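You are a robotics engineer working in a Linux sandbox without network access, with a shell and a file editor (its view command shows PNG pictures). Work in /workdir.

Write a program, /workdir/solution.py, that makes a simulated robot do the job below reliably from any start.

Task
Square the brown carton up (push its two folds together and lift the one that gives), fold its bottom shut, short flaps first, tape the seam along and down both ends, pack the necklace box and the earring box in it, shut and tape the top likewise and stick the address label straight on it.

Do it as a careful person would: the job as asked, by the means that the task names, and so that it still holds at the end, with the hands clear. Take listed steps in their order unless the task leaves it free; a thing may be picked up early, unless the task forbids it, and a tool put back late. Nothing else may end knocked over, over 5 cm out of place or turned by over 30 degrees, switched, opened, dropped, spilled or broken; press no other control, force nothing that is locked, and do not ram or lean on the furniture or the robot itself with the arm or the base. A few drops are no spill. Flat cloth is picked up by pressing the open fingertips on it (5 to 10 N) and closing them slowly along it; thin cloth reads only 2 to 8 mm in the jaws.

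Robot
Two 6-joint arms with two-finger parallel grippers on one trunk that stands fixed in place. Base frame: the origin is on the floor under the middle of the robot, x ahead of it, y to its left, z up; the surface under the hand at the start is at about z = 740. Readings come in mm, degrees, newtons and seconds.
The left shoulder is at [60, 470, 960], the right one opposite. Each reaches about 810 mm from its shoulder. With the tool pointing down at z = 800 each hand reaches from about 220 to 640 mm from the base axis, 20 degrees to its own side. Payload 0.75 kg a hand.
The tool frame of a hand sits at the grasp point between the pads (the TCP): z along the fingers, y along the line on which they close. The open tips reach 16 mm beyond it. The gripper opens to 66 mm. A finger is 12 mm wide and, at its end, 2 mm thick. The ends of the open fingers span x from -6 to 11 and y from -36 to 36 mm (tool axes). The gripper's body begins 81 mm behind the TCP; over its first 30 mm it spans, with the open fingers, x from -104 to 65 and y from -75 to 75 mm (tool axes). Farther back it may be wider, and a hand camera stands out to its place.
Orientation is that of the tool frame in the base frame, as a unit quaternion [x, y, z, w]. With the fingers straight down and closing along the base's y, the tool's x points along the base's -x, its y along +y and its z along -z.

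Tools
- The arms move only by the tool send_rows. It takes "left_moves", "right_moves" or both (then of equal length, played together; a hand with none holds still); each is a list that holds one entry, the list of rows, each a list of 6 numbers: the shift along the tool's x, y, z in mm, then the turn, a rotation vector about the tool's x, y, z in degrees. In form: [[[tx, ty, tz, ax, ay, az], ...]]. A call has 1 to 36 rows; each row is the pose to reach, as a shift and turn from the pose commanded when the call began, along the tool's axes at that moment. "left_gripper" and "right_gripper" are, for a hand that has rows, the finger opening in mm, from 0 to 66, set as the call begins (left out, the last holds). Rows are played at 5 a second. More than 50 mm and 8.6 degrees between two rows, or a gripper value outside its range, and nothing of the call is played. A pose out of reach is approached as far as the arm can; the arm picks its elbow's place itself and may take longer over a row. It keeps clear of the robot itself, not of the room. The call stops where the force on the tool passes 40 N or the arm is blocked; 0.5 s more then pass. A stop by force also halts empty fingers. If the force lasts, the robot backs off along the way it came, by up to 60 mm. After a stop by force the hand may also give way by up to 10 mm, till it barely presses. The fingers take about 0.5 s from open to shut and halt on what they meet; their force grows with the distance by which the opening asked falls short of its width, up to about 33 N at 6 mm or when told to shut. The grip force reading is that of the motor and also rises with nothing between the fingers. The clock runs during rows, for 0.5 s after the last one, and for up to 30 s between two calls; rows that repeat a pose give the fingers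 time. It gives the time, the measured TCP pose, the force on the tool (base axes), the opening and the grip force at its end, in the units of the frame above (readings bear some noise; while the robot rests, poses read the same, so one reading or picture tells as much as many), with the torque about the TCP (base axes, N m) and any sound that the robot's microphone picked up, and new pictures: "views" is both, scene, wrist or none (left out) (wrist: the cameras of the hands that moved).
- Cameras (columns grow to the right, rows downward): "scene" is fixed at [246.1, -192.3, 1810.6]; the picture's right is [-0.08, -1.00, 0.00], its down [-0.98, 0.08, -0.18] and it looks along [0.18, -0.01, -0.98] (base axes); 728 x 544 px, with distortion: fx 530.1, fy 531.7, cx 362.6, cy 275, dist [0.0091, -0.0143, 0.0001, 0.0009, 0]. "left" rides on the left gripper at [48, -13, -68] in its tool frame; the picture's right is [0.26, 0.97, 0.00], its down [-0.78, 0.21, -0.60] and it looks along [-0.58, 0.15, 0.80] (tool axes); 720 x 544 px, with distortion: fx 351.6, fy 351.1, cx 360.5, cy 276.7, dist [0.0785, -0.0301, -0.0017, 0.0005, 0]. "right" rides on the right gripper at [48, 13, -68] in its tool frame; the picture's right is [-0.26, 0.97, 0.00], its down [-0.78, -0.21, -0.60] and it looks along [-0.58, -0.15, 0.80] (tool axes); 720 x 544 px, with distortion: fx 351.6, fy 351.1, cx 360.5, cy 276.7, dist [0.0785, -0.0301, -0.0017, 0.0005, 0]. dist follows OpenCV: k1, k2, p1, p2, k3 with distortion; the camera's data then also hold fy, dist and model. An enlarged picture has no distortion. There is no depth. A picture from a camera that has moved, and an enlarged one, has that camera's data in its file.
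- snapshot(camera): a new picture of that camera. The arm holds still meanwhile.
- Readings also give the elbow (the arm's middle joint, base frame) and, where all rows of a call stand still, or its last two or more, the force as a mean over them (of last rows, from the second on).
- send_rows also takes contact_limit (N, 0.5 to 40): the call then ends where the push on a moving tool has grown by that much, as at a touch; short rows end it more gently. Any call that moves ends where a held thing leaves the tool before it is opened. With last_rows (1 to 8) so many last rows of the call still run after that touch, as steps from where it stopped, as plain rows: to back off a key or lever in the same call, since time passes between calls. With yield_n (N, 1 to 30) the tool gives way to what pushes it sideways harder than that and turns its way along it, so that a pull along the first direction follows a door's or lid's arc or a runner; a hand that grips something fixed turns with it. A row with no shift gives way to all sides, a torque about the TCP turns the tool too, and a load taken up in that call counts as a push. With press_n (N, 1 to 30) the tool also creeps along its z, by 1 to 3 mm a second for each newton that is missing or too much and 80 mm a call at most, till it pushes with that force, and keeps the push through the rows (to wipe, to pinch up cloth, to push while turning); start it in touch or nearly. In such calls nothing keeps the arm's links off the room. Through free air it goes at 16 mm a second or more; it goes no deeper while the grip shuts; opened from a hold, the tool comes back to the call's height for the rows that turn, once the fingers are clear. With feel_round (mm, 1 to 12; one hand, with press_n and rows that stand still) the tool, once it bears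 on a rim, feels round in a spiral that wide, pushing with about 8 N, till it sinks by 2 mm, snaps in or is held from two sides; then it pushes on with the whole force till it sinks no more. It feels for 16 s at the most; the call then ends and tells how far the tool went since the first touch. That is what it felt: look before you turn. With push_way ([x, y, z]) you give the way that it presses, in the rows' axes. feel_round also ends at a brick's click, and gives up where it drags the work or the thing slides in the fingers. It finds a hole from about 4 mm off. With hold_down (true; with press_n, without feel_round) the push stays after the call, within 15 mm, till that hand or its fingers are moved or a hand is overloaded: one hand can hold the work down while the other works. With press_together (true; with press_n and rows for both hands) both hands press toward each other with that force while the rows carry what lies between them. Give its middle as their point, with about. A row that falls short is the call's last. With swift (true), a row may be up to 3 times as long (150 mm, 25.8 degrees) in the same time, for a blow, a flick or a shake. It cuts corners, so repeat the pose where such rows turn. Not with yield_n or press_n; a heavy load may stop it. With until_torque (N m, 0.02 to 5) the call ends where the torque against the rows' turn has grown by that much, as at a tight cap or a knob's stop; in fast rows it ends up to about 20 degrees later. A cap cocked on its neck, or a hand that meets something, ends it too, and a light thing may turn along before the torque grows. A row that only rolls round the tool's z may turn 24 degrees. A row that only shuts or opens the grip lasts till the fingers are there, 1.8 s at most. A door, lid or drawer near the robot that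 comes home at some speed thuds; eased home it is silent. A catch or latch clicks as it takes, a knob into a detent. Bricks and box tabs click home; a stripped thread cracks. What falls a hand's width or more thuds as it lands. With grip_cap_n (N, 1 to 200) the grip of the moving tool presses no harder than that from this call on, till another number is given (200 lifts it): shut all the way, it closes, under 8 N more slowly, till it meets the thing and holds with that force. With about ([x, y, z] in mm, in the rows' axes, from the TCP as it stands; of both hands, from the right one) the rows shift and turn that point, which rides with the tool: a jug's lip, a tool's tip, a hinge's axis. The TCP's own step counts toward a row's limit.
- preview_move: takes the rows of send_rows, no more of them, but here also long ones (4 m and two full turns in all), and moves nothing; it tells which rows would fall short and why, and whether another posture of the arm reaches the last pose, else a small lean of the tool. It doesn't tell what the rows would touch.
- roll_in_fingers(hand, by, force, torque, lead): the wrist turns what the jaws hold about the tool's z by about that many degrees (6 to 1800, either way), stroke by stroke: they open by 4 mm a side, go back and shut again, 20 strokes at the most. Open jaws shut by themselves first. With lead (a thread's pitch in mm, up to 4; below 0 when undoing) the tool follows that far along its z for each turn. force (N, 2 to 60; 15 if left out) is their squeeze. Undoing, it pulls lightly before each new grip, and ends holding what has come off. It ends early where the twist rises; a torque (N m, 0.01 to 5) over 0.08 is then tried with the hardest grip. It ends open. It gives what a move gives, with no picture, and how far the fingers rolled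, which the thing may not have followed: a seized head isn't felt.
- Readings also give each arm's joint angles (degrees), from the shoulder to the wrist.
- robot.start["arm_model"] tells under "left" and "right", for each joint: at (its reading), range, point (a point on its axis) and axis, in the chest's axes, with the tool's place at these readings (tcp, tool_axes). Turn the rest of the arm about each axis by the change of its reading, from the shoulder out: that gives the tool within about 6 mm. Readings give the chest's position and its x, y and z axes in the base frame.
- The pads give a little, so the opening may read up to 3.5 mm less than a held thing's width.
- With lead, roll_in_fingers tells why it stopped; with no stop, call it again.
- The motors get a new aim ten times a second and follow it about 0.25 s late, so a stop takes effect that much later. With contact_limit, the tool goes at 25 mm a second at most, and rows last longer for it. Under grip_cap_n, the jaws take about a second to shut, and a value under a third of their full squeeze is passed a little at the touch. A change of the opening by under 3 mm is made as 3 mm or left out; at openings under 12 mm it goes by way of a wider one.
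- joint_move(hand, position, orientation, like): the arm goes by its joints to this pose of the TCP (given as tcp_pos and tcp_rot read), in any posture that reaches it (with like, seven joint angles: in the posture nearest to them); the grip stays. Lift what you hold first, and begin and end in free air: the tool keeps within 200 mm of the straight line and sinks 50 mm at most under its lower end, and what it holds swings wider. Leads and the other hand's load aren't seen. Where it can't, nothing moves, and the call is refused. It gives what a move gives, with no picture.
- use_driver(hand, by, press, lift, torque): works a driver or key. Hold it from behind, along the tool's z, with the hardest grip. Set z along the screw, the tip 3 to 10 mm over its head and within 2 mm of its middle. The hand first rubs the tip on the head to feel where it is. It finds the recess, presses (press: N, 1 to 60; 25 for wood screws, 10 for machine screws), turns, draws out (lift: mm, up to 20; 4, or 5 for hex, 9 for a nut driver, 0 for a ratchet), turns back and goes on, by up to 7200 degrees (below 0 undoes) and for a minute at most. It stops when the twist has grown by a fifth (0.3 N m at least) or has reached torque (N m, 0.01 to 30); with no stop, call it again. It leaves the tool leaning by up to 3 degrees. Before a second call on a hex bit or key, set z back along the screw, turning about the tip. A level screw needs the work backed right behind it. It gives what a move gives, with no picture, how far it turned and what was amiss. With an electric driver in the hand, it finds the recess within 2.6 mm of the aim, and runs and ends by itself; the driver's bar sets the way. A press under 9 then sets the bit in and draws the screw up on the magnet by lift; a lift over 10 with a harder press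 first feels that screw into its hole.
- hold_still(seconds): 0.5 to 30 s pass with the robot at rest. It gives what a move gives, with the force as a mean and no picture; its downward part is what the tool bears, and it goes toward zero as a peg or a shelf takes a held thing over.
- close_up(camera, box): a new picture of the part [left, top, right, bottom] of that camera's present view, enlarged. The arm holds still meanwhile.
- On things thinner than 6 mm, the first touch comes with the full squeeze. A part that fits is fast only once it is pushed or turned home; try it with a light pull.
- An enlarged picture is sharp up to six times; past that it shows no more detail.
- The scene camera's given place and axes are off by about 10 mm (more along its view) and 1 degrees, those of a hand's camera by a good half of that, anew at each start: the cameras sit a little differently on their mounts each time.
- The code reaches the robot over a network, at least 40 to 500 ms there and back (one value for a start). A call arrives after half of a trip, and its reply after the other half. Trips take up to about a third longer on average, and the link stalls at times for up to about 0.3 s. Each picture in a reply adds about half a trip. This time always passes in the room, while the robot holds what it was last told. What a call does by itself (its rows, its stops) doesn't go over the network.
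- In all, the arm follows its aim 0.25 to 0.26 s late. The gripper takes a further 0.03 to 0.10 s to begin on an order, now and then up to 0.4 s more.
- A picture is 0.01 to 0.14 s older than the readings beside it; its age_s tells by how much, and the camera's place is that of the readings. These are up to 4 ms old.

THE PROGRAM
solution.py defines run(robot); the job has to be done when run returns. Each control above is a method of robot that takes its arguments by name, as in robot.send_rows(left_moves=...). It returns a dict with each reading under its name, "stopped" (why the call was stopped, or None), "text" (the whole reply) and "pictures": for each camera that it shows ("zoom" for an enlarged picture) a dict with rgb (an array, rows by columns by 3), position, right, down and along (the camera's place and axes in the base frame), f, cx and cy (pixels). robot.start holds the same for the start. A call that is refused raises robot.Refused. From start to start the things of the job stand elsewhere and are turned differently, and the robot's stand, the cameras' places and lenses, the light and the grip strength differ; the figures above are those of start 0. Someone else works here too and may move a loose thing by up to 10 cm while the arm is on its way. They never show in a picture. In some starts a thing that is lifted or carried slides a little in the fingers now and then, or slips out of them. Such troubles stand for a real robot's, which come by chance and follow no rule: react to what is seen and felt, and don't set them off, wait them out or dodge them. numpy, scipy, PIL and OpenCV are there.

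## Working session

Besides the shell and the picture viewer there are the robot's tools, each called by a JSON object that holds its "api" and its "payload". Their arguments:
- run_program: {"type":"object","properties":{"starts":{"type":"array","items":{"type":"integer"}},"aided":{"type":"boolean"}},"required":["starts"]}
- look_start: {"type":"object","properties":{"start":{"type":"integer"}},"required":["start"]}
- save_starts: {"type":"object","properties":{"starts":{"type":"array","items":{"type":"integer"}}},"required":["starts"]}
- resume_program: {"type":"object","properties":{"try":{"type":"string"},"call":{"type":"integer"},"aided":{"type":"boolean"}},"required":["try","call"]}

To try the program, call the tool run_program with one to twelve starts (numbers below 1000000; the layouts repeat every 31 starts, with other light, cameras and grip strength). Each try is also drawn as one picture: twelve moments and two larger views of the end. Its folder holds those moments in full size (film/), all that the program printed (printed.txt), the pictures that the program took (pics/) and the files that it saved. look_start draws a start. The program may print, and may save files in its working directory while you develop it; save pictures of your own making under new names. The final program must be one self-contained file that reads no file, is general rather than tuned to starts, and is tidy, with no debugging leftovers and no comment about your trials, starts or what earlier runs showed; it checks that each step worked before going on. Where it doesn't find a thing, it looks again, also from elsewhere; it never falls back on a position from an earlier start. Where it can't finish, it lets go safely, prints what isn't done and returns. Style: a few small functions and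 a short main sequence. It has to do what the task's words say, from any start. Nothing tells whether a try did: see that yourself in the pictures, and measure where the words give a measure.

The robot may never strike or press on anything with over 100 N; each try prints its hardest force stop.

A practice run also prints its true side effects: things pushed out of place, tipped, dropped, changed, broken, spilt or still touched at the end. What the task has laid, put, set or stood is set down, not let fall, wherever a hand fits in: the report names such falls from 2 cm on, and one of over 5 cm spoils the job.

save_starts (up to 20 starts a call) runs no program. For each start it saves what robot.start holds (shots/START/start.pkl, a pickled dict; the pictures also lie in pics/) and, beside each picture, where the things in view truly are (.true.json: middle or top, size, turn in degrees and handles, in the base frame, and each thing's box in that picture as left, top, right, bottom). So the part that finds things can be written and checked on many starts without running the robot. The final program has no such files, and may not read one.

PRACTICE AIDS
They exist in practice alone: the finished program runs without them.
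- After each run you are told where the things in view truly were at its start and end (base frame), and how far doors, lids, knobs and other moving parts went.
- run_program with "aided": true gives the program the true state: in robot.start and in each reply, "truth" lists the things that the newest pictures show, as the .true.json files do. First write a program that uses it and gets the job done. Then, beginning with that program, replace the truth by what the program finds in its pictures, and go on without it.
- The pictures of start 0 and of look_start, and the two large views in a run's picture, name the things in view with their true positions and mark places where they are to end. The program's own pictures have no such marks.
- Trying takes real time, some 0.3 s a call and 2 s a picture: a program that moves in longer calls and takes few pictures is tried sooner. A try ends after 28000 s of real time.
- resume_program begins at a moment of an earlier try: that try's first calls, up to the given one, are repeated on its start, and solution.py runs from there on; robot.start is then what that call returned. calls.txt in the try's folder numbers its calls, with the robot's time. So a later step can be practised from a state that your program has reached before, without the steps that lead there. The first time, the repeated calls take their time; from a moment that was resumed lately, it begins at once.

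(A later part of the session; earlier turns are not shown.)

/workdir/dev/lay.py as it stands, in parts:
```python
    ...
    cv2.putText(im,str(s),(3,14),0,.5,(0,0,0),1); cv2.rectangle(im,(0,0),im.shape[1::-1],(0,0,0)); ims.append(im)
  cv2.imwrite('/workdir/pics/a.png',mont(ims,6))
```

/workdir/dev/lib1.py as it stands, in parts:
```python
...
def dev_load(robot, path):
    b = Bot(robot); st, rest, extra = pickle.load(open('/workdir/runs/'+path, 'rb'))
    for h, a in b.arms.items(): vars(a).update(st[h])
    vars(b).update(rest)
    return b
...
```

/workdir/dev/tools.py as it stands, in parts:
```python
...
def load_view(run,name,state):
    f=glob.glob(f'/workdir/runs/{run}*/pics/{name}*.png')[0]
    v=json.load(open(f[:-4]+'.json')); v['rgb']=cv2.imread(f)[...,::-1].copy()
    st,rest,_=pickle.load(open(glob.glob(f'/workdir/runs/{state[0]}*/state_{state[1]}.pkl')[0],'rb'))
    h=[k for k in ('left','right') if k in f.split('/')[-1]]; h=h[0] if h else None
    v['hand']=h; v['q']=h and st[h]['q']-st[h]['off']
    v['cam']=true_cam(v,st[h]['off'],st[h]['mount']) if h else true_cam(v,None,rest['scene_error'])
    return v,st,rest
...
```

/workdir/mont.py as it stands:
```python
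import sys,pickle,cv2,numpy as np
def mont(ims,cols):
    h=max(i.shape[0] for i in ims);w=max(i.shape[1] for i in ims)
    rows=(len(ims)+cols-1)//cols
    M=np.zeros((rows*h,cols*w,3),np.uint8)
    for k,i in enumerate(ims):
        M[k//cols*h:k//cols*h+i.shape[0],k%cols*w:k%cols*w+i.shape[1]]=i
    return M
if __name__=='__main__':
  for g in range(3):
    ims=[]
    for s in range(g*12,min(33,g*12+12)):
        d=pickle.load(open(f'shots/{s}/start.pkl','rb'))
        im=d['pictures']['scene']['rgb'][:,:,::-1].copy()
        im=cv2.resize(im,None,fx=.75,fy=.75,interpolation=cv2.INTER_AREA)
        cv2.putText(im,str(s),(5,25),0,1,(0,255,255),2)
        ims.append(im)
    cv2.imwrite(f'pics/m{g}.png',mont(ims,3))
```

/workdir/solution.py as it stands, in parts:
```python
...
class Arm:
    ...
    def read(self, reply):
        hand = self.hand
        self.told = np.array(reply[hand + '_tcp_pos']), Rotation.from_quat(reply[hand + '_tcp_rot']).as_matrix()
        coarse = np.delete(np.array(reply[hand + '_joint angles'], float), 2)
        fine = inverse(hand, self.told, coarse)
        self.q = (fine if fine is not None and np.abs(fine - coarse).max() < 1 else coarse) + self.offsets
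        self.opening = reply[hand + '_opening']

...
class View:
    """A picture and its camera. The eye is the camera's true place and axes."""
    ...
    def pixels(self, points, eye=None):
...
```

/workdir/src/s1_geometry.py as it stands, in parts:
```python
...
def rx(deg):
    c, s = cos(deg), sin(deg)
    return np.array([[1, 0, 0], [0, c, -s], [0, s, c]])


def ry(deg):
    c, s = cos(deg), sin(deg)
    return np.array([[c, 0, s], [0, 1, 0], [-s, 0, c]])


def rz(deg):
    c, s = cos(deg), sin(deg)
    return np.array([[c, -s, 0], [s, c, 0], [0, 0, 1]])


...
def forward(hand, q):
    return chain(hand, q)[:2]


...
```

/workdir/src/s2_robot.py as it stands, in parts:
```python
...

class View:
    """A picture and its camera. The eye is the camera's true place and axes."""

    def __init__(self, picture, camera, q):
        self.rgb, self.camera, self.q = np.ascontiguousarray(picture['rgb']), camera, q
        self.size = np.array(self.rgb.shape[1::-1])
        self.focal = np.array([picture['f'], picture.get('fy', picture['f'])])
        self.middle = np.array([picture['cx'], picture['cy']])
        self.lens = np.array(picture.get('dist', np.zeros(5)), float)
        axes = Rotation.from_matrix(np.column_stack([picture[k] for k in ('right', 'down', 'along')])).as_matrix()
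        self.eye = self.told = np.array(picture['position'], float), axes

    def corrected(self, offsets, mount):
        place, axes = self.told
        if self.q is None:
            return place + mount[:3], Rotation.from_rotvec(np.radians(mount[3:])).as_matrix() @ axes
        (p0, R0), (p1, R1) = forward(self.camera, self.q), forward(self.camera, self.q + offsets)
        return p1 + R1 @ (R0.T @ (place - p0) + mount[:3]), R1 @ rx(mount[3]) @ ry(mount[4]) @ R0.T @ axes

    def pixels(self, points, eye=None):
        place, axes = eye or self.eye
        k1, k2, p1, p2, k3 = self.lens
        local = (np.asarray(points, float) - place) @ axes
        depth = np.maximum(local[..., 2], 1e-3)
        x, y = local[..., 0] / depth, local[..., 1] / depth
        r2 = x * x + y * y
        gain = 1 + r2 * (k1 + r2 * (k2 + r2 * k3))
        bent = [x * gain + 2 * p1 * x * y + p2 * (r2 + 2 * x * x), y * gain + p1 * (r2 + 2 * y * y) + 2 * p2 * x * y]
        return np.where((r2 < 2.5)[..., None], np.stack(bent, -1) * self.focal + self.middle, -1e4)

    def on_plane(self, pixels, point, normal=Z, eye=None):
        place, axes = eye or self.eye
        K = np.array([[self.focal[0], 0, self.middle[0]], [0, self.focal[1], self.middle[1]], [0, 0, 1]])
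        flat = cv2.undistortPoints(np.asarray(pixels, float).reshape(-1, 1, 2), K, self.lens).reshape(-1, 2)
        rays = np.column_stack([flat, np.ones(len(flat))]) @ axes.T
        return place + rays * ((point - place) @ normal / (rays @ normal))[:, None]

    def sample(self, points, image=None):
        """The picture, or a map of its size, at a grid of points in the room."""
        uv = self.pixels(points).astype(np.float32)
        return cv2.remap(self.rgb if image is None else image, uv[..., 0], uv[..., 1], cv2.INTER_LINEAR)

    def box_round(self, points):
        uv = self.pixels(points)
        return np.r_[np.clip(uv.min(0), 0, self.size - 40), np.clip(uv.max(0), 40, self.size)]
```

{"api": "run_program", "payload": {"starts": [1,5,9,11,15,21,22,27], "aided": true}}

```text
start 1: the program ran to its end; ended at 130 s after 44 calls; force stops 0; side effects: none; picture: runs/087_start1/film.png
truly, at the start (base frame, mm): brown carton middle [491.0, -74.0, 742.0], turned -79.0 degrees; necklace box middle [311.0, 116.0, 755.0], turned -21.0 degrees; brown carton inside top [447.0, -83.0, 818.0], turned -79.0 degrees; earring box middle [447.0, 111.0, 757.0], turned 6.0 degrees; address label middle [578.0, 132.0, 815.0], turned -65.0 degrees; brown carton left bottom flap middle [402.0, -61.0, 748.0], turned to 0.0 degrees (shut 90.0, open 0.0); brown carton front bottom flap middle [404.0, -91.0, 742.0], turned to 0.0 degrees (shut 90.0, open 0.0); brown carton left wall middle [485.0, -44.0, 748.0], turned to 2.0 degrees (shut 90.0, open 0.0); brown carton back bottom flap middle [433.0, -238.0, 751.0], turned to 0.0 degrees (shut 90.0, open 0.0); brown carton back wall middle [520.0, -221.0, 751.0], turned to 178.0 degrees (shut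 90.0, open 0.0); brown carton left top flap middle [568.0, -28.0, 748.0], turned to 0.0 degrees (shut 90.0, open 0.0); brown carton front top flap middle [578.0, -57.0, 742.0], turned to 0.0 degrees (shut 90.0, open 0.0); brown carton back top flap middle [607.0, -204.0, 751.0], turned to 0.0 degrees (shut 90.0, open 0.0); duster middle [386.0, 452.0, 760.0], its own corners [[372.0, 471.0, 741.0], [335.0, 380.0, 746.0], [440.0, 390.0, 741.0], [442.0, 562.0, 741.0]], 18% lying open; label feeder middle [612.0, 148.0, 777.0], turned -65.0 degrees; red tape gun middle [435.0, -432.0, 769.0], turned 17.0 degrees
truly, at the end (base frame, mm): brown carton middle [491.0, -74.0, 742.0], turned -79.0 degrees; necklace box middle [311.0, 116.0, 755.0], turned -21.0 degrees; brown carton inside top [447.0, -83.0, 818.0], turned -79.0 degrees; earring box middle [447.0, 111.0, 757.0], turned 6.0 degrees; address label middle [578.0, 132.0, 815.0], turned -65.0 degrees; wax pot middle [275.0, 605.0, 765.0], turned -90.0 degrees; duster middle [386.0, 452.0, 760.0], its own corners [[372.0, 471.0, 741.0], [335.0, 380.0, 746.0], [440.0, 390.0, 741.0], [442.0, 562.0, 741.0]], 18% lying open; silver dip jar middle [435.0, 600.0, 770.0], turned -90.0 degrees; polish bottle middle [445.0, 690.0, 781.0], turned -90.0 degrees; red tape gun middle [435.0, -432.0, 769.0], turned 17.0 degrees
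truly, parts that move: brown carton left bottom flap turns from 90 (shut) to 0 (open) degrees: 0 at the start, 0 to 0 on the way, 0 at the end; brown carton front bottom flap turns from 90 (shut) to 0 (open) degrees: 0 at the start, 0 to 0 on the way, 0 at the end; brown carton left wall turns from 90 (shut) to 0 (open) degrees: 2 at the start, 2 to 2 on the way, 2 at the end; brown carton back bottom flap turns from 90 (shut) to 0 (open) degrees: 0 at the start, 0 to 0 on the way, 0 at the end; brown carton back wall turns from 90 (shut) to 0 (open) degrees: 178 at the start, 178 to 178 on the way, 178 at the end; brown carton left top flap turns from 90 (shut) to 0 (open) degrees: 0 at the start, 0 to 0 on the way, 0 at the end; brown carton front top flap turns from 90 (shut) to 0 (open) degrees: 0 at the start, 0 to 0 on the way, 0 at the end; brown carton back top flap turns from 90 (shut) to 0 (open) degrees: 0 at the start, 0 to 0 on the way, 0 at the end
[('r', 198), ('r', 192), ('r', 177), ('r', 173), ('r', 176), ('l', 172), ('l', 177), ('l', 177), ('l', 143), ('l', 173), ('s', 171)] 0.16
call 31 leaflet [ 770.7 -201.   905.1] 2.2991359207738475 cpu 21

start 5: the program ran to its end; ended at 138 s after 44 calls; force stops 0; side effects: none; picture: runs/087_start5/film.png
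truly, at the start (base frame, mm): brown carton middle [398.0, -178.0, 742.0], turned -6.0 degrees; necklace box middle [366.0, 75.0, 755.0], turned -66.0 degrees; brown carton inside top [394.0, -222.0, 818.0], turned -6.0 degrees; earring box middle [459.0, 254.0, 757.0], turned 141.0 degrees; address label middle [482.0, 121.0, 815.0], turned -94.0 degrees; brown carton left wall middle [368.0, -175.0, 748.0], turned to 2.0 degrees (shut 90.0, open 0.0); brown carton left bottom flap middle [360.0, -259.0, 748.0], turned to 0.0 degrees (shut 90.0, open 0.0); brown carton left top flap middle [377.0, -90.0, 748.0], turned to 0.0 degrees (shut 90.0, open 0.0); brown carton front bottom flap middle [389.0, -266.0, 742.0], turned to 0.0 degrees (shut 90.0, open 0.0); brown carton front top flap middle [408.0, -89.0, 742.0], turned to 0.0 degrees (shut 90.0, open 0.0); label feeder middle [520.0, 118.0, 777.0], turned -94.0 degrees; brown carton back wall middle [547.0, -193.0, 751.0], turned to 178.0 degrees (shut 90.0, open 0.0); brown carton back bottom flap middle [538.0, -282.0, 751.0], turned to 0.0 degrees (shut 90.0, open 0.0); brown carton back top flap middle [557.0, -105.0, 751.0], turned to 0.0 degrees (shut 90.0, open 0.0); duster middle [386.0, 452.0, 760.0], its own corners [[372.0, 471.0, 741.0], [335.0, 380.0, 746.0], [440.0, 390.0, 741.0], [442.0, 562.0, 741.0]], 18% lying open
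truly, at the end (base frame, mm): brown carton middle [398.0, -178.0, 742.0], turned -6.0 degrees; necklace box middle [366.0, 75.0, 755.0], turned -66.0 degrees; brown carton inside top [394.0, -222.0, 818.0], turned -6.0 degrees; earring box middle [459.0, 254.0, 757.0], turned 141.0 degrees; address label middle [482.0, 121.0, 815.0], turned -94.0 degrees; duster middle [386.0, 452.0, 760.0], its own corners [[372.0, 471.0, 741.0], [335.0, 380.0, 746.0], [440.0, 390.0, 741.0], [442.0, 562.0, 741.0]], 18% lying open; red tape gun middle [543.0, -518.0, 769.0], turned 5.0 degrees
truly, parts that move: brown carton left wall turns from 90 (shut) to 0 (open) degrees: 2 at the start, 2 to 2 on the way, 2 at the end; brown carton left bottom flap turns from 90 (shut) to 0 (open) degrees: 0 at the start, 0 to 0 on the way, 0 at the end; brown carton left top flap turns from 90 (shut) to 0 (open) degrees: 0 at the start, 0 to 0 on the way, 0 at the end; brown carton front bottom flap turns from 90 (shut) to 0 (open) degrees: 0 at the start, 0 to 0 on the way, 0 at the end; brown carton front top flap turns from 90 (shut) to 0 (open) degrees: 0 at the start, 0 to 0 on the way, 0 at the end; brown carton back wall turns from 90 (shut) to 0 (open) degrees: 178 at the start, 178 to 178 on the way, 178 at the end; brown carton back bottom flap turns from 90 (shut) to 0 (open) degrees: 0 at the start, 0 to 0 on the way, 0 at the end; brown carton back top flap turns from 90 (shut) to 0 (open) degrees: 0 at the start, 0 to 0 on the way, 0 at the end
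[('r', 160), ('r', 152), ('r', 173), ('r', 181), ('r', 164), ('l', 175), ('l', 178), ('l', 178), ('l', 159), ('l', 178), ('s', 148)] 0.08
call 31 leaflet [770.2 -96.1 884.8] -2.3893800489305437 cpu 19

start 9: the program ran to its end; ended at 142 s after 44 calls; force stops 0; side effects: none; picture: runs/087_start9/film.png
truly, at the start (base frame, mm): brown carton middle [569.0, -182.0, 742.0], turned -143.0 degrees; necklace box middle [382.0, 223.0, 755.0], turned 133.0 degrees; brown carton inside top [542.0, -147.0, 818.0], turned -143.0 degrees; earring box middle [421.0, 62.0, 757.0], turned -75.0 degrees; address label middle [602.0, 90.0, 815.0], turned -97.0 degrees; brown carton back bottom flap middle [395.0, -200.0, 751.0], turned to 0.0 degrees (shut 90.0, open 0.0); brown carton right bottom flap middle [374.0, -221.0, 744.0], turned to -0.0 degrees (shut 90.0, open 0.0); brown carton back wall middle [448.0, -272.0, 751.0], turned to 178.0 degrees (shut 90.0, open 0.0); brown carton back top flap middle [501.0, -343.0, 751.0], turned to 0.0 degrees (shut 90.0, open 0.0); brown carton front bottom flap middle [516.0, -111.0, 742.0], turned to 0.0 degrees (shut 90.0, open 0.0); brown carton left bottom flap middle [542.0, -96.0, 748.0], turned to 0.0 degrees (shut 90.0, open 0.0); brown carton left wall middle [593.0, -165.0, 748.0], turned to 2.0 degrees (shut 90.0, open 0.0); brown carton front top flap middle [622.0, -254.0, 742.0], turned to 0.0 degrees (shut 90.0, open 0.0); brown carton left top flap middle [643.0, -233.0, 748.0], turned to 0.0 degrees (shut 90.0, open 0.0); label feeder middle [640.0, 85.0, 777.0], turned -97.0 degrees; duster middle [436.0, 402.0, 760.0], its own corners [[422.0, 421.0, 741.0], [385.0, 330.0, 746.0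], [490.0, 340.0, 741.0], [492.0, 512.0, 741.0]], 18% lying open
truly, at the end (base frame, mm): brown carton middle [569.0, -182.0, 742.0], turned -143.0 degrees; necklace box middle [382.0, 223.0, 755.0], turned 133.0 degrees; brown carton inside top [542.0, -147.0, 818.0], turned -143.0 degrees; earring box middle [421.0, 62.0, 757.0], turned -75.0 degrees; address label middle [602.0, 90.0, 815.0], turned -97.0 degrees; silver dip jar middle [485.0, 550.0, 770.0], turned -90.0 degrees; duster middle [436.0, 402.0, 760.0], its own corners [[422.0, 421.0, 741.0], [385.0, 330.0, 746.0], [490.0, 340.0, 741.0], [492.0, 512.0, 741.0]], 18% lying open; polish bottle middle [495.0, 640.0, 781.0], turned -90.0 degrees; red tape gun middle [549.0, -541.0, 769.0], turned 9.0 degrees; brown carton right top flap middle [475.0, -358.0, 744.0], turned to -0.0 degrees (shut 90.0, open 0.0)
truly, parts that move: brown carton back bottom flap turns from 90 (shut) to 0 (open) degrees: 0 at the start, 0 to 0 on the way, 0 at the end; brown carton right bottom flap turns from 90 (shut) to 0 (open) degrees: -0 at the start, -0 to -0 on the way, -0 at the end; brown carton back wall turns from 90 (shut) to 0 (open) degrees: 178 at the start, 178 to 178 on the way, 178 at the end; brown carton back top flap turns from 90 (shut) to 0 (open) degrees: 0 at the start, 0 to 0 on the way, 0 at the end; brown carton front bottom flap turns from 90 (shut) to 0 (open) degrees: 0 at the start, 0 to 0 on the way, 0 at the end; brown carton left bottom flap turns from 90 (shut) to 0 (open) degrees: 0 at the start, 0 to 0 on the way, 0 at the end; brown carton left wall turns from 90 (shut) to 0 (open) degrees: 2 at the start, 2 to 2 on the way, 2 at the end; brown carton front top flap turns from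 90 (shut) to 0 (open) degrees: 0 at the start, 0 to 0 on the way, 0 at the end
[('r', 188), ('r', 166), ('r', 213), ('r', 213), ('r', 209), ('l', 196), ('l', 203), ('l', 213), ('l', 173), ('l', 210), ('s', 215)] 0.06
call 31 leaflet [ 835.9 -133.1  909.8] -3.0421450303276107 cpu 20

start 11: the program ran to its end; ended at 128 s after 44 calls; force stops 0; side effects: none; picture: runs/087_start11/film.png
truly, at the start (base frame, mm): brown carton middle [473.0, -54.0, 742.0], turned -85.0 degrees; necklace box middle [465.0, 184.0, 755.0], turned 28.0 degrees; brown carton inside top [429.0, -58.0, 818.0], turned -85.0 degrees; earring box middle [421.0, 330.0, 757.0], turned 130.0 degrees; address label middle [647.0, 123.0, 815.0], turned -95.0 degrees; brown carton left bottom flap middle [386.0, -32.0, 748.0], turned to 0.0 degrees (shut 90.0, open 0.0); brown carton front bottom flap middle [385.0, -62.0, 742.0], turned to 0.0 degrees (shut 90.0, open 0.0); brown carton back bottom flap middle [399.0, -211.0, 751.0], turned to 0.0 degrees (shut 90.0, open 0.0); brown carton left wall middle [470.0, -24.0, 748.0], turned to 2.0 degrees (shut 90.0, open 0.0); brown carton back wall middle [487.0, -203.0, 751.0], turned to 178.0 degrees (shut 90.0, open 0.0); brown carton left top flap middle [555.0, -16.0, 748.0], turned to 0.0 degrees (shut 90.0, open 0.0); brown carton front top flap middle [562.0, -46.0, 742.0], turned to 0.0 degrees (shut 90.0, open 0.0); brown carton back top flap middle [576.0, -195.0, 751.0], turned to 0.0 degrees (shut 90.0, open 0.0)
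truly, at the end (base frame, mm): brown carton middle [473.0, -54.0, 742.0], turned -85.0 degrees; necklace box middle [465.0, 184.0, 755.0], turned 28.0 degrees; brown carton inside top [429.0, -58.0, 818.0], turned -85.0 degrees; earring box middle [421.0, 330.0, 757.0], turned 130.0 degrees; address label middle [647.0, 123.0, 815.0], turned -95.0 degrees; duster middle [486.0, 502.0, 760.0], its own corners [[472.0, 521.0, 741.0], [435.0, 430.0, 746.0], [540.0, 440.0, 741.0], [542.0, 612.0, 741.0]], 18% lying open
truly, parts that move: brown carton left bottom flap turns from 90 (shut) to 0 (open) degrees: 0 at the start, 0 to 0 on the way, 0 at the end; brown carton front bottom flap turns from 90 (shut) to 0 (open) degrees: 0 at the start, 0 to 0 on the way, 0 at the end; brown carton back bottom flap turns from 90 (shut) to 0 (open) degrees: 0 at the start, 0 to 0 on the way, 0 at the end; brown carton left wall turns from 90 (shut) to 0 (open) degrees: 2 at the start, 2 to 2 on the way, 2 at the end; brown carton back wall turns from 90 (shut) to 0 (open) degrees: 178 at the start, 178 to 178 on the way, 178 at the end; brown carton left top flap turns from 90 (shut) to 0 (open) degrees: 0 at the start, 0 to 0 on the way, 0 at the end; brown carton front top flap turns from 90 (shut) to 0 (open) degrees: 0 at the start, 0 to 0 on the way, 0 at the end; brown carton back top flap turns from 90 (shut) to 0 (open) degrees: 0 at the start, 0 to 0 on the way, 0 at the end
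[('r', 156), ('r', 107), ('r', 199), ('r', 197), ('r', 188), ('l', 163), ('l', 177), ('l', 184), ('l', 173), ('l', 184), ('s', 196)] 0.11
call 31 leaflet [ 889.  -153.8  903. ] -3.0983150246466944 cpu 20

start 15: the program ran to its end; ended at 139 s after 44 calls; force stops 0; side effects: none; picture: runs/087_start15/film.png
truly, at the start (base frame, mm): brown carton middle [401.0, -67.0, 742.0], turned -97.0 degrees; necklace box middle [377.0, 185.0, 755.0], turned -130.0 degrees; brown carton inside top [357.0, -62.0, 818.0], turned -97.0 degrees; earring box middle [332.0, 294.0, 757.0], turned 110.0 degrees; address label middle [520.0, 235.0, 815.0], turned -89.0 degrees; brown carton left bottom flap middle [321.0, -27.0, 748.0], turned to 0.0 degrees (shut 90.0, open 0.0); brown carton front bottom flap middle [313.0, -56.0, 742.0], turned to 0.0 degrees (shut 90.0, open 0.0); brown carton left wall middle [405.0, -37.0, 748.0], turned to 2.0 degrees (shut 90.0, open 0.0); brown carton back bottom flap middle [294.0, -205.0, 751.0], turned to 0.0 degrees (shut 90.0, open 0.0); label feeder middle [558.0, 235.0, 777.0], turned -89.0 degrees; brown carton back wall middle [382.0, -216.0, 751.0], turned to 178.0 degrees (shut 90.0, open 0.0); brown carton left top flap middle [489.0, -48.0, 748.0], turned to 0.0 degrees (shut 90.0, open 0.0); brown carton front top flap middle [489.0, -79.0, 742.0], turned to 0.0 degrees (shut 90.0, open 0.0); duster middle [336.0, 502.0, 760.0], its own corners [[322.0, 521.0, 741.0], [285.0, 430.0, 746.0], [390.0, 440.0, 741.0], [392.0, 612.0, 741.0]], 18% lying open; brown carton back top flap middle [470.0, -227.0, 751.0], turned to 0.0 degrees (shut 90.0, open 0.0)
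truly, at the end (base frame, mm): brown carton middle [401.0, -67.0, 742.0], turned -97.0 degrees; necklace box middle [377.0, 185.0, 755.0], turned -130.0 degrees; brown carton inside top [357.0, -62.0, 818.0], turned -97.0 degrees; earring box middle [332.0, 294.0, 757.0], turned 110.0 degrees; address label middle [520.0, 235.0, 815.0], turned -89.0 degrees; duster middle [336.0, 502.0, 760.0], its own corners [[322.0, 521.0, 741.0], [285.0, 430.0, 746.0], [390.0, 440.0, 741.0], [392.0, 612.0, 741.0]], 18% lying open; silver dip jar middle [385.0, 650.0, 770.0], turned -90.0 degrees; wax pot middle [225.0, 655.0, 765.0], turned -90.0 degrees; polish bottle middle [395.0, 740.0, 781.0], turned -90.0 degrees; red tape gun middle [472.0, -463.0, 769.0], turned -7.0 degrees; care kit leaflet middle [614.0, 685.0, 873.0], turned -90.0 degrees
truly, parts that move: brown carton left bottom flap turns from 90 (shut) to 0 (open) degrees: 0 at the start, 0 to 0 on the way, 0 at the end; brown carton front bottom flap turns from 90 (shut) to 0 (open) degrees: 0 at the start, 0 to 0 on the way, 0 at the end; brown carton left wall turns from 90 (shut) to 0 (open) degrees: 2 at the start, 2 to 2 on the way, 2 at the end; brown carton back bottom flap turns from 90 (shut) to 0 (open) degrees: 0 at the start, 0 to 0 on the way, 0 at the end; brown carton back wall turns from 90 (shut) to 0 (open) degrees: 178 at the start, 178 to 178 on the way, 178 at the end; brown carton left top flap turns from 90 (shut) to 0 (open) degrees: 0 at the start, 0 to 0 on the way, 0 at the end; brown carton front top flap turns from 90 (shut) to 0 (open) degrees: 0 at the start, 0 to 0 on the way, 0 at the end; brown carton back top flap turns from 90 (shut) to 0 (open) degrees: 0 at the start,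 0 to 0 on the way, 0 at the end
[('r', 129), ('r', 132), ('r', 129), ('r', 129), ('r', 126), ('l', 127), ('l', 124), ('l', 123), ('l', 105), ('l', 126), ('s', 129)] 0.12
call 31 leaflet [ 711.3 -102.6  878.4] -6.881058216462423 cpu 18

start 21: the program ran to its end; ended at 148 s after 44 calls; force stops 0; side effects: none; picture: runs/087_start21/film.png
truly, at the start (base frame, mm): brown carton middle [447.0, -250.0, 742.0], turned -85.0 degrees; necklace box middle [397.0, -26.0, 755.0], turned 73.0 degrees; brown carton inside top [403.0, -254.0, 818.0], turned -85.0 degrees; earring box middle [521.0, 131.0, 757.0], turned 166.0 degrees; address label middle [522.0, -11.0, 815.0], turned -103.0 degrees; brown carton left bottom flap middle [360.0, -228.0, 748.0], turned to 0.0 degrees (shut 90.0, open 0.0); brown carton front bottom flap middle [359.0, -258.0, 742.0], turned to 0.0 degrees (shut 90.0, open 0.0); brown carton left wall middle [445.0, -220.0, 748.0], turned to 2.0 degrees (shut 90.0, open 0.0); brown carton back bottom flap middle [373.0, -407.0, 751.0], turned to 0.0 degrees (shut 90.0, open 0.0); brown carton back wall middle [462.0, -399.0, 751.0], turned to 178.0 degrees (shut 90.0, open 0.0); brown carton left top flap middle [529.0, -212.0, 748.0], turned to 0.0 degrees (shut 90.0, open 0.0); brown carton front top flap middle [536.0, -241.0, 742.0], turned to 0.0 degrees (shut 90.0, open 0.0); label feeder middle [559.0, -19.0, 777.0], turned -103.0 degrees; brown carton back top flap middle [550.0, -391.0, 751.0], turned to 0.0 degrees (shut 90.0, open 0.0)
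truly, at the end (base frame, mm): brown carton middle [447.0, -250.0, 742.0], turned -85.0 degrees; necklace box middle [397.0, -26.0, 755.0], turned 73.0 degrees; brown carton inside top [403.0, -254.0, 818.0], turned -85.0 degrees; earring box middle [521.0, 131.0, 757.0], turned 166.0 degrees; address label middle [522.0, -11.0, 815.0], turned -103.0 degrees; wax pot middle [325.0, 505.0, 765.0], turned -90.0 degrees; silver dip jar middle [485.0, 500.0, 770.0], turned -90.0 degrees; brown carton right bottom flap middle [380.0, -437.0, 744.0], turned to -0.0 degrees (shut 90.0, open 0.0); brown carton back bottom flap middle [373.0, -407.0, 751.0], turned to 0.0 degrees (shut 90.0, open 0.0); duster middle [436.0, 352.0, 760.0], its own corners [[422.0, 371.0, 741.0], [384.0, 280.0, 746.0], [490.0, 291.0, 741.0], [491.0, 462.0, 741.0]], 18% lying open; brown carton back wall middle [462.0, -399.0, 751.0], turned to 178.0 degrees (shut 90.0, open 0.0); red tape gun middle [543.0, -562.0, 769.0], turned 2.0 degrees
truly, parts that move: brown carton left bottom flap turns from 90 (shut) to 0 (open) degrees: 0 at the start, 0 to 0 on the way, 0 at the end; brown carton front bottom flap turns from 90 (shut) to 0 (open) degrees: 0 at the start, 0 to 0 on the way, 0 at the end; brown carton left wall turns from 90 (shut) to 0 (open) degrees: 2 at the start, 2 to 2 on the way, 2 at the end; brown carton back bottom flap turns from 90 (shut) to 0 (open) degrees: 0 at the start, 0 to 0 on the way, 0 at the end; brown carton back wall turns from 90 (shut) to 0 (open) degrees: 178 at the start, 178 to 178 on the way, 178 at the end; brown carton left top flap turns from 90 (shut) to 0 (open) degrees: 0 at the start, 0 to 0 on the way, 0 at the end; brown carton front top flap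 turns from 90 (shut) to 0 (open) degrees: 0 at the start, 0 to 0 on the way, 0 at the end; brown carton back top flap turns from 90 (shut) to 0 (open) degrees: 0 at the start, 0 to 0 on the way, 0 at the end
[('r', 164), ('r', 141), ('r', 192), ('r', 192), ('r', 188), ('l', 185), ('l', 185), ('l', 194), ('l', 162), ('l', 190), ('s', 133)] 0.07
call 31 leaflet [ 816.6 -220.8  902.6] -7.982976317516048 cpu 20

start 22: the program ran to its end; ended at 134 s after 44 calls; force stops 0; side effects: none; picture: runs/087_start22/film.png
truly, at the start (base frame, mm): brown carton middle [441.0, -93.0, 742.0], turned -120.0 degrees; necklace box middle [350.0, 136.0, 755.0], turned -107.0 degrees; brown carton inside top [403.0, -70.0, 818.0], turned -120.0 degrees; earring box middle [451.0, 307.0, 757.0], turned 72.0 degrees; address label middle [568.0, 312.0, 815.0], turned -124.0 degrees; label feeder middle [599.0, 291.0, 777.0], turned -124.0 degrees; brown carton left bottom flap middle [383.0, -24.0, 748.0], turned to 0.0 degrees (shut 90.0, open 0.0); brown carton back bottom flap middle [289.0, -177.0, 751.0], turned to 0.0 degrees (shut 90.0, open 0.0); brown carton front bottom flap middle [365.0, -48.0, 742.0], turned to 0.0 degrees (shut 90.0, open 0.0); brown carton back wall middle [365.0, -222.0, 751.0], turned to 178.0 degrees (shut 90.0, open 0.0); brown carton left wall middle [457.0, -67.0, 748.0], turned to 2.0 degrees (shut 90.0, open 0.0); duster middle [386.0, 552.0, 760.0], its own corners [[372.0, 571.0, 741.0], [335.0, 480.0, 746.0], [440.0, 490.0, 741.0], [442.0, 662.0, 741.0]], 18% lying open; brown carton back top flap middle [442.0, -267.0, 751.0], turned to 0.0 degrees (shut 90.0, open 0.0); brown carton left top flap middle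 [530.0, -110.0, 748.0], turned to 0.0 degrees (shut 90.0, open 0.0); brown carton front top flap middle [518.0, -138.0, 742.0], turned to 0.0 degrees (shut 90.0, open 0.0)
truly, at the end (base frame, mm): brown carton middle [441.0, -93.0, 742.0], turned -120.0 degrees; necklace box middle [350.0, 136.0, 755.0], turned -107.0 degrees; brown carton inside top [403.0, -70.0, 818.0], turned -120.0 degrees; earring box middle [451.0, 307.0, 757.0], turned 72.0 degrees; address label middle [568.0, 312.0, 815.0], turned -124.0 degrees; duster middle [386.0, 552.0, 760.0], its own corners [[372.0, 571.0, 741.0], [335.0, 480.0, 746.0], [440.0, 490.0, 741.0], [442.0, 662.0, 741.0]], 18% lying open; wax pot middle [275.0, 705.0, 765.0], turned -90.0 degrees; silver dip jar middle [435.0, 700.0, 770.0], turned -90.0 degrees; red tape gun middle [447.0, -393.0, 769.0], turned 2.0 degrees; polish bottle middle [445.0, 790.0, 781.0], turned -90.0 degrees
truly, parts that move: brown carton left bottom flap turns from 90 (shut) to 0 (open) degrees: 0 at the start, 0 to 0 on the way, 0 at the end; brown carton back bottom flap turns from 90 (shut) to 0 (open) degrees: 0 at the start, 0 to 0 on the way, 0 at the end; brown carton front bottom flap turns from 90 (shut) to 0 (open) degrees: 0 at the start, 0 to 0 on the way, 0 at the end; brown carton back wall turns from 90 (shut) to 0 (open) degrees: 178 at the start, 178 to 178 on the way, 178 at the end; brown carton left wall turns from 90 (shut) to 0 (open) degrees: 2 at the start, 2 to 2 on the way, 2 at the end; brown carton back top flap turns from 90 (shut) to 0 (open) degrees: 0 at the start, 0 to 0 on the way, 0 at the end; brown carton left top flap turns from 90 (shut) to 0 (open) degrees: 0 at the start, 0 to 0 on the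 way, 0 at the end; brown carton front top flap turns from 90 (shut) to 0 (open) degrees: 0 at the start, 0 to 0 on the way, 0 at the end
[('r', 166), ('r', 150), ('r', 151), ('r', 156), ('r', 152), ('l', 143), ('l', 154), ('l', 158), ('l', 118), ('l', 157), ('s', 160)] 0.09
call 31 leaflet [ 808.6 -101.6  914.6] -0.6490935243000363 cpu 18

start 27: the program ran to its end; ended at 129 s after 44 calls; force stops 0; side effects: none; picture: runs/087_start27/film.png
truly, at the start (base frame, mm): brown carton middle [416.0, -67.0, 742.0], turned -83.0 degrees; necklace box middle [344.0, 121.0, 755.0], turned 130.0 degrees; brown carton inside top [372.0, -73.0, 818.0], turned -83.0 degrees; earring box middle [309.0, 247.0, 757.0], turned 113.0 degrees; address label middle [514.0, 252.0, 815.0], turned -120.0 degrees; brown carton left bottom flap middle [328.0, -48.0, 748.0], turned to 0.0 degrees (shut 90.0, open 0.0); brown carton front bottom flap middle [328.0, -79.0, 742.0], turned to 0.0 degrees (shut 90.0, open 0.0); brown carton left wall middle [412.0, -37.0, 748.0], turned to 2.0 degrees (shut 90.0, open 0.0); brown carton back bottom flap middle [348.0, -227.0, 751.0], turned to 0.0 degrees (shut 90.0, open 0.0); label feeder middle [547.0, 233.0, 777.0], turned -120.0 degrees; brown carton left top flap middle [497.0, -26.0, 748.0], turned to 0.0 degrees (shut 90.0, open 0.0); brown carton back wall middle [436.0, -216.0, 751.0], turned to 178.0 degrees (shut 90.0, open 0.0); brown carton front top flap middle [504.0, -56.0, 742.0], turned to 0.0 degrees (shut 90.0, open 0.0); brown carton back top flap middle [524.0, -204.0, 751.0], turned to 0.0 degrees (shut 90.0, open 0.0); duster middle [385.0, 552.0, 760.0], its own corners [[372.0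, 571.0, 741.0], [334.0, 480.0, 746.0], [440.0, 491.0, 741.0], [441.0, 662.0, 741.0]], 18% lying open; carton leaflet middle [697.0, -99.0, 873.0], turned -81.0 degrees
truly, at the end (base frame, mm): brown carton middle [416.0, -67.0, 742.0], turned -83.0 degrees; necklace box middle [344.0, 121.0, 755.0], turned 130.0 degrees; brown carton inside top [372.0, -73.0, 818.0], turned -83.0 degrees; earring box middle [309.0, 247.0, 757.0], turned 113.0 degrees; address label middle [514.0, 252.0, 815.0], turned -120.0 degrees; duster middle [385.0, 552.0, 760.0], its own corners [[372.0, 571.0, 741.0], [334.0, 480.0, 746.0], [440.0, 491.0, 741.0], [441.0, 662.0, 741.0]], 18% lying open; red tape gun middle [484.0, -429.0, 769.0], turned 7.0 degrees
truly, parts that move: brown carton left bottom flap turns from 90 (shut) to 0 (open) degrees: 0 at the start, 0 to 0 on the way, 0 at the end; brown carton front bottom flap turns from 90 (shut) to 0 (open) degrees: 0 at the start, 0 to 0 on the way, 0 at the end; brown carton left wall turns from 90 (shut) to 0 (open) degrees: 2 at the start, 2 to 2 on the way, 2 at the end; brown carton back bottom flap turns from 90 (shut) to 0 (open) degrees: 0 at the start, 0 to 0 on the way, 0 at the end; brown carton left top flap turns from 90 (shut) to 0 (open) degrees: 0 at the start, 0 to 0 on the way, 0 at the end; brown carton back wall turns from 90 (shut) to 0 (open) degrees: 178 at the start, 178 to 178 on the way, 178 at the end; brown carton front top flap turns from 90 (shut) to 0 (open) degrees: 0 at the start, 0 to 0 on the way, 0 at the end; brown carton back top flap turns from 90 (shut) to 0 (open) degrees: 0 at the start, 0 to 0 on the way, 0 at the end
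[('r', 123), ('r', 127), ('r', 115), ('r', 108), ('r', 112), ('l', 96), ('l', 115), ('l', 116), ('l', 79), ('l', 92), ('s', 87)] 0.11
call 31 leaflet [ 680.8 -133.1  890. ] 8.40136030323137 cpu 18
```

```bash
cd /workdir
cat > dev/vw.py <<'E'
import sys,glob,pickle,cv2
sys.path.insert(0,'/workdir')
from mont import mont
import re
for f in sorted(glob.glob('/workdir/src/s[0-9]_*.py')): exec(compile(open(f).read(),f,'exec'))
np.set_printoptions(precision=1, suppress=True, linewidth=200)
def load_views(run):
    d=glob.glob(f'/workdir/runs/{run}')[0]; L=pickle.load(open(d+'/views.pkl','rb'))
    fs=sorted(glob.glob(d+'/pics/*.png'),key=lambda f:int(f.split('/')[-1].split('_')[0]))
    fs=[f for f in fs if not f.split('/')[-1].startswith('000')][-len(L):] if len(L) else []
    out=[]
    for f,s in zip(fs,L):
        v=View.__new__(View); vars(v).update(s); v.file=f; v.rgb=np.ascontiguousarray(cv2.imread(f)[...,::-1]); out.append(v)
        assert f.endswith(('zoom' if v.zoom else v.camera)+'.png'),(f,v.camera)
    return out
def draw(v,lines=(),dots=None,sc=1,gain=1,text=None,col=(255,255,0)):
    im=cv2.convertScaleAbs(cv2.resize(v.rgb[...,::-1],None,fx=sc,fy=sc,interpolation=cv2.INTER_AREA if sc<1 else cv2.INTER_CUBIC),alpha=gain)
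    for L in lines:
        uv=(v.pixels(np.array(L,float))+.5)*sc-.5
        if np.abs(uv).max()<5e3: cv2.polylines(im,[np.round(uv*8).astype(np.int32)],False,col,1,cv2.LINE_AA,3)
    if dots is not None:
        for u in np.round((v.pixels(dots)+.5)*sc-.5).astype(int): cv2.circle(im,tuple(int(x) for x in u),1,col,-1)
    if text is not None: cv2.putText(im,str(text),(4,16),0,.55,(0,255,255),2)
    return im
def save(ims,cols): cv2.imwrite('/workdir/pics/a.png',mont(ims,cols))
def all_truth(views):
    T={}
    for v in views: T.update(v.truth)
    return T
E
python3 - <<'E'
exec(open('dev/vw.py').read())
ims=[]
for s in (1,5,9,11,15,21,22,27):
    V=load_views(f'087_start{s}'); V=[v for v in V if v.tag=='survey']
    ims+=[draw(V[0],sc=.62,text=s)]+[draw(V[1],sc=.62)]
print([v.size for v in V])
save(ims,4)
E
```

```text
[array([728, 544]), array([728, 543]), array([728, 543]), array([728, 543]), array([720, 544]), array([720, 544]), array([720, 544])]
```

View /workdir/pics/a.png

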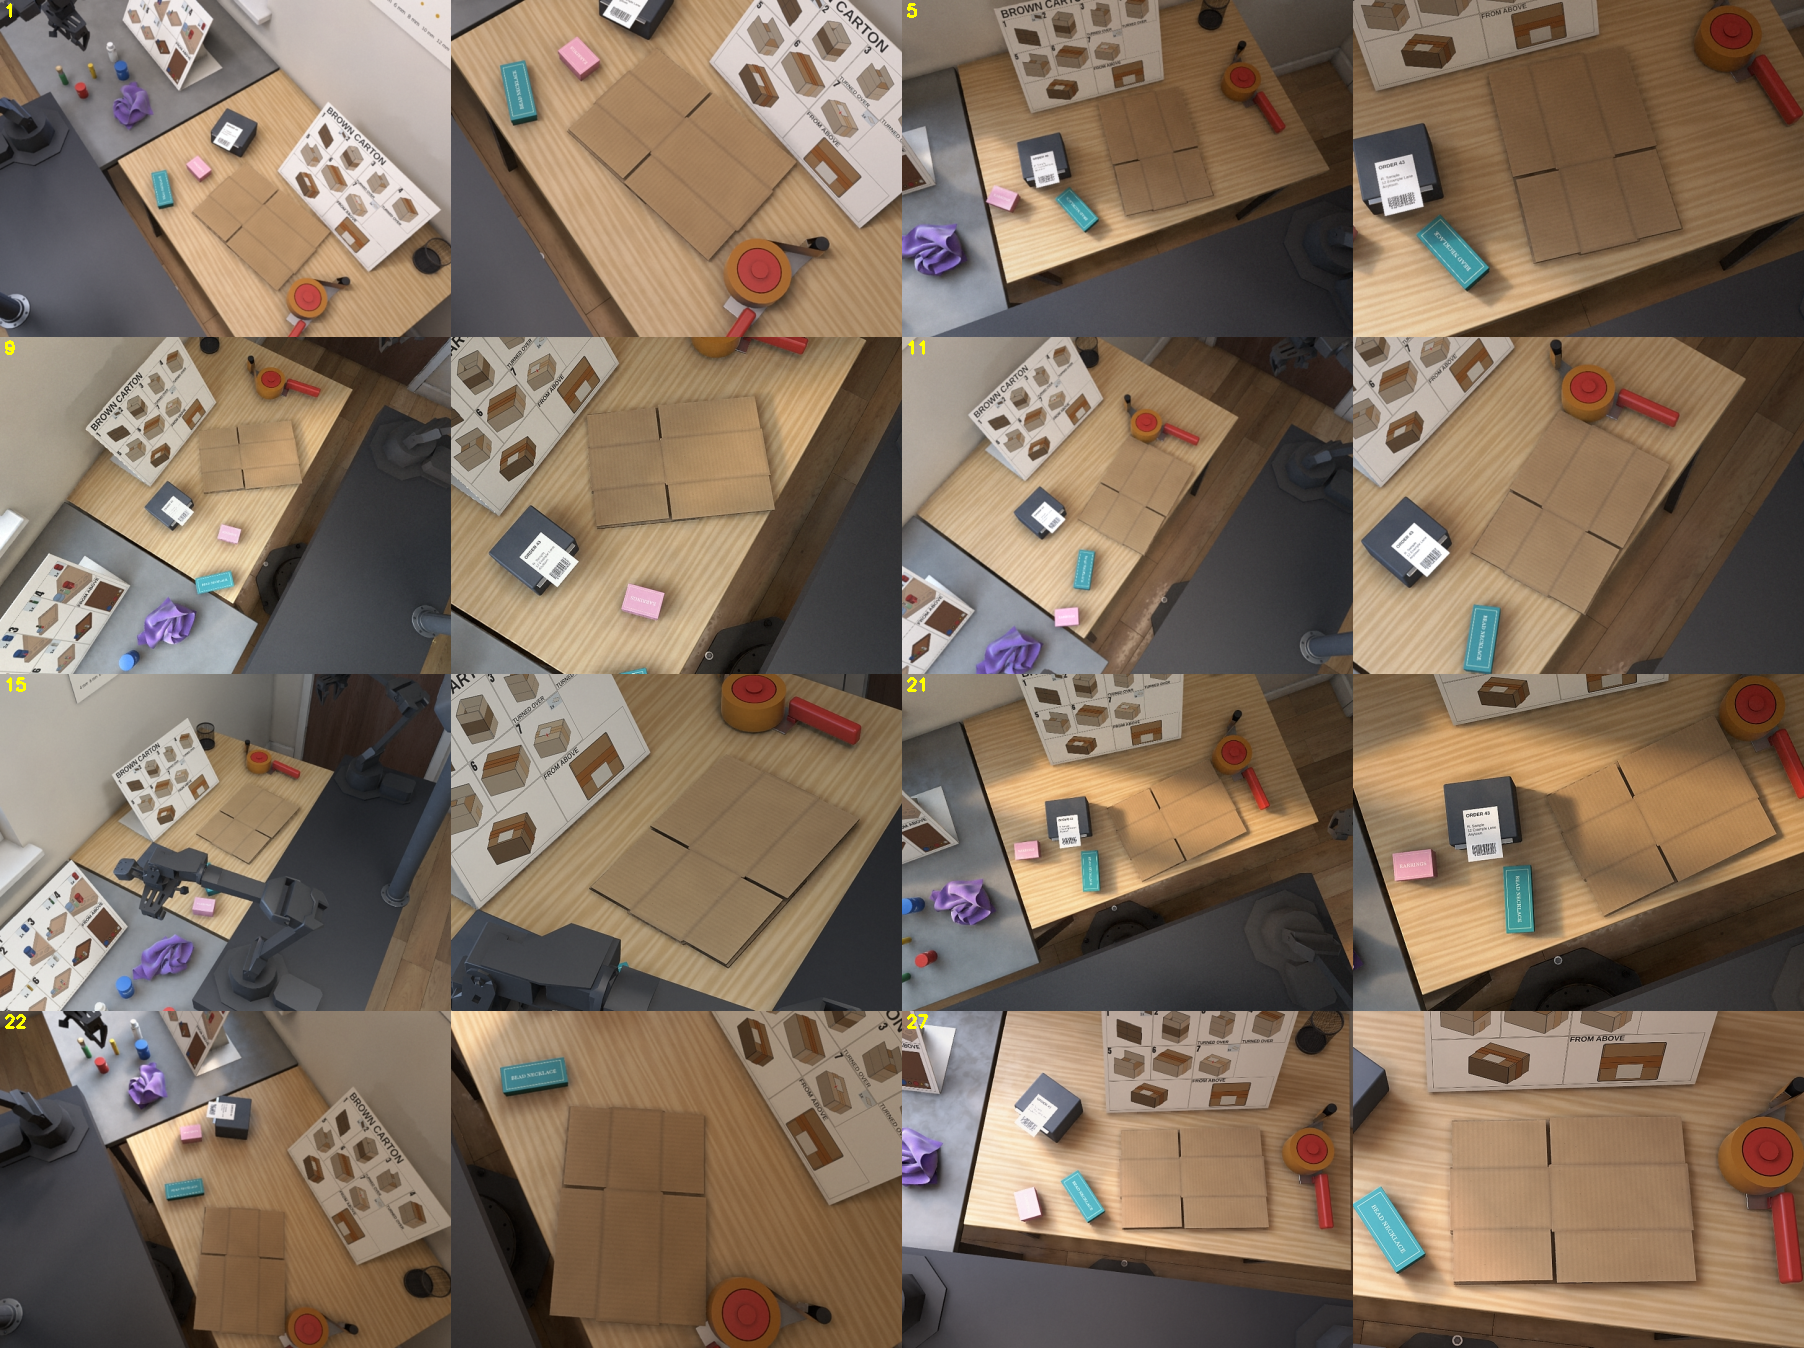

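```bash
cd /workdir; python3 - <<'E'
import re
s=open('src/s2_robot.py').read()
a=s.index('class View:')
s=s[:a]+'''class View:
    """A picture, freed of distortion, and its camera. The eye is the camera's true place and axes."""

    def __init__(self, picture, camera, q):
        self.camera, self.q = camera, q
        self.K = np.array([[picture['f'], 0, picture['cx']], [0, picture.get('fy', picture['f']), picture['cy']], Z])
        self.rgb = cv2.undistort(picture['rgb'], self.K, np.array(picture.get('dist', np.zeros(5)), float))
        self.size = np.array(self.rgb.shape[1::-1])
        axes = Rotation.from_matrix(np.column_stack([picture[k] for k in ('right', 'down', 'along')])).as_matrix()
        self.eye = self.told = np.array(picture['position'], float), axes

    def corrected(self, offsets, mount):
        place, axes = self.told
        if self.q is None:
            return place + mount[:3], Rotation.from_rotvec(np.radians(mount[3:])).as_matrix() @ axes
        (p0, R0), (p1, R1) = forward(self.camera, self.q), forward(self.camera, self.q + offsets)
        return p1 + R1 @ (R0.T @ (place - p0) + mount[:3]), R1 @ rx(mount[3]) @ ry(mount[4]) @ R0.T @ axes

    def pixels(self, points, eye=None):
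        place, axes = eye or self.eye
        seen = (np.asarray(points, float) - place) @ axes @ self.K.T
        return np.clip(seen[..., :2] / np.maximum(seen[..., 2:], 1e-3), -1e4, 1e4)

    def rays(self, pixels, eye=None):
        return np.column_stack([pixels, np.ones(len(pixels))]) @ np.linalg.inv(self.K).T @ (eye or self.eye)[1].T

    def on_plane(self, pixels, point, normal=Z, eye=None):
        place, rays = (eye or self.eye)[0], self.rays(pixels, eye)
        return place + rays * ((point - place) @ normal / (rays @ normal))[:, None]

    def sample(self, points, image=None):
        """The picture, or a map of its size, at a grid of points in the room."""
        return cv2.remap(self.rgb if image is None else image, self.pixels(points).astype(np.float32), None, cv2.INTER_LINEAR)

    def box_round(self, points):
        uv = self.pixels(points)
        return np.r_[np.clip(uv.min(0), 0, self.size - 40), np.clip(uv.max(0), 40, self.size)]


'''
open('src/s2_robot.py','w').write(s)
s=open('dev/vw.py').read()
s=s.replace("v.rgb=np.ascontiguousarray(cv2.imread(f)[...,::-1]); out.append(v)","""v.rgb=np.ascontiguousarray(cv2.imread(f)[...,::-1]); out.append(v)
        j=json.load(open(f[:-4]+'.json')) if not hasattr(v,'lens') else None
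        if j is None: v.K=np.array([[v.focal[0],0,v.middle[0]],[0,v.focal[1],v.middle[1]],Z])
        else: v.lens=np.array(j.get('dist',np.zeros(5)),float)
        v.rgb=cv2.undistort(v.rgb,v.K,v.lens)""").replace('import re','import re,json')
open('dev/vw.py','w').write(s)
E
cat runs/087_start1/pics/*zoom.json | head -c 900; echo; python3 - <<'E'
exec(open('/workdir/dev/vw.py').read())
ims=[]
def outline(c,yaw,x0,x1,y0,y1,z): return [np.r_[c[:2],0]+rz(yaw)@[x,y,z] for x,y in ((x0,y0),(x1,y0),(x1,y1),(x0,y1),(x0,y0))]
for s in (5,15,21):
    V=load_views(f'087_start{s}'); T=all_truth(V); V=[v for v in V if v.tag=='survey']
    L=[]
    for n in ('necklace box','earring box','address label','label feeder'):
        if n in T: t=T[n]; a,b,h=np.array(t['size'])/2; L.append(outline(t['centre'],t['yaw'],-a,a,-b,b,t['centre'][2]+h))
    t=T['brown carton']; L.append(outline(t['centre'],t['yaw'],-105,255,-125.5,125.5,749))
    ims+=[draw(V[k],L,sc=.82,text=s) for k in (2,4,5)]
save(ims,3)
E
```

```text
{"position": [110.2, -482.3, 2056.6], "right": [0.8051, -0.5931, 0.0], "down": [-0.5303, -0.7199, -0.4477], "along": [0.2655, 0.3605, -0.8942], "f": 1362.3, "cx": 36.3, "cy": 321.9, "age_s": 0.066}{"position": [110.2, -482.3, 2056.6], "right": [0.8051, -0.5931, 0.0], "down": [-0.5303, -0.7199, -0.4477], "along": [0.2655, 0.3605, -0.8942], "f": 1200.9, "cx": 275.9, "cy": 99.0, "age_s": 0.06}{"position": [110.2, -482.3, 2056.6], "right": [0.8051, -0.5931, 0.0], "down": [-0.5303, -0.7199, -0.4477], "along": [0.2655, 0.3605, -0.8942], "f": 1282.4, "cx": 432.2, "cy": 296.0, "age_s": 0.034}{"position": [110.2, -482.3, 2056.6], "right": [0.8051, -0.5931, 0.0], "down": [-0.5303, -0.7199, -0.4477], "along": [0.2655, 0.3605, -0.8942], "f": 1458.6, "cx": -4.8, "cy": -9.4, "age_s": 0.075}
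```

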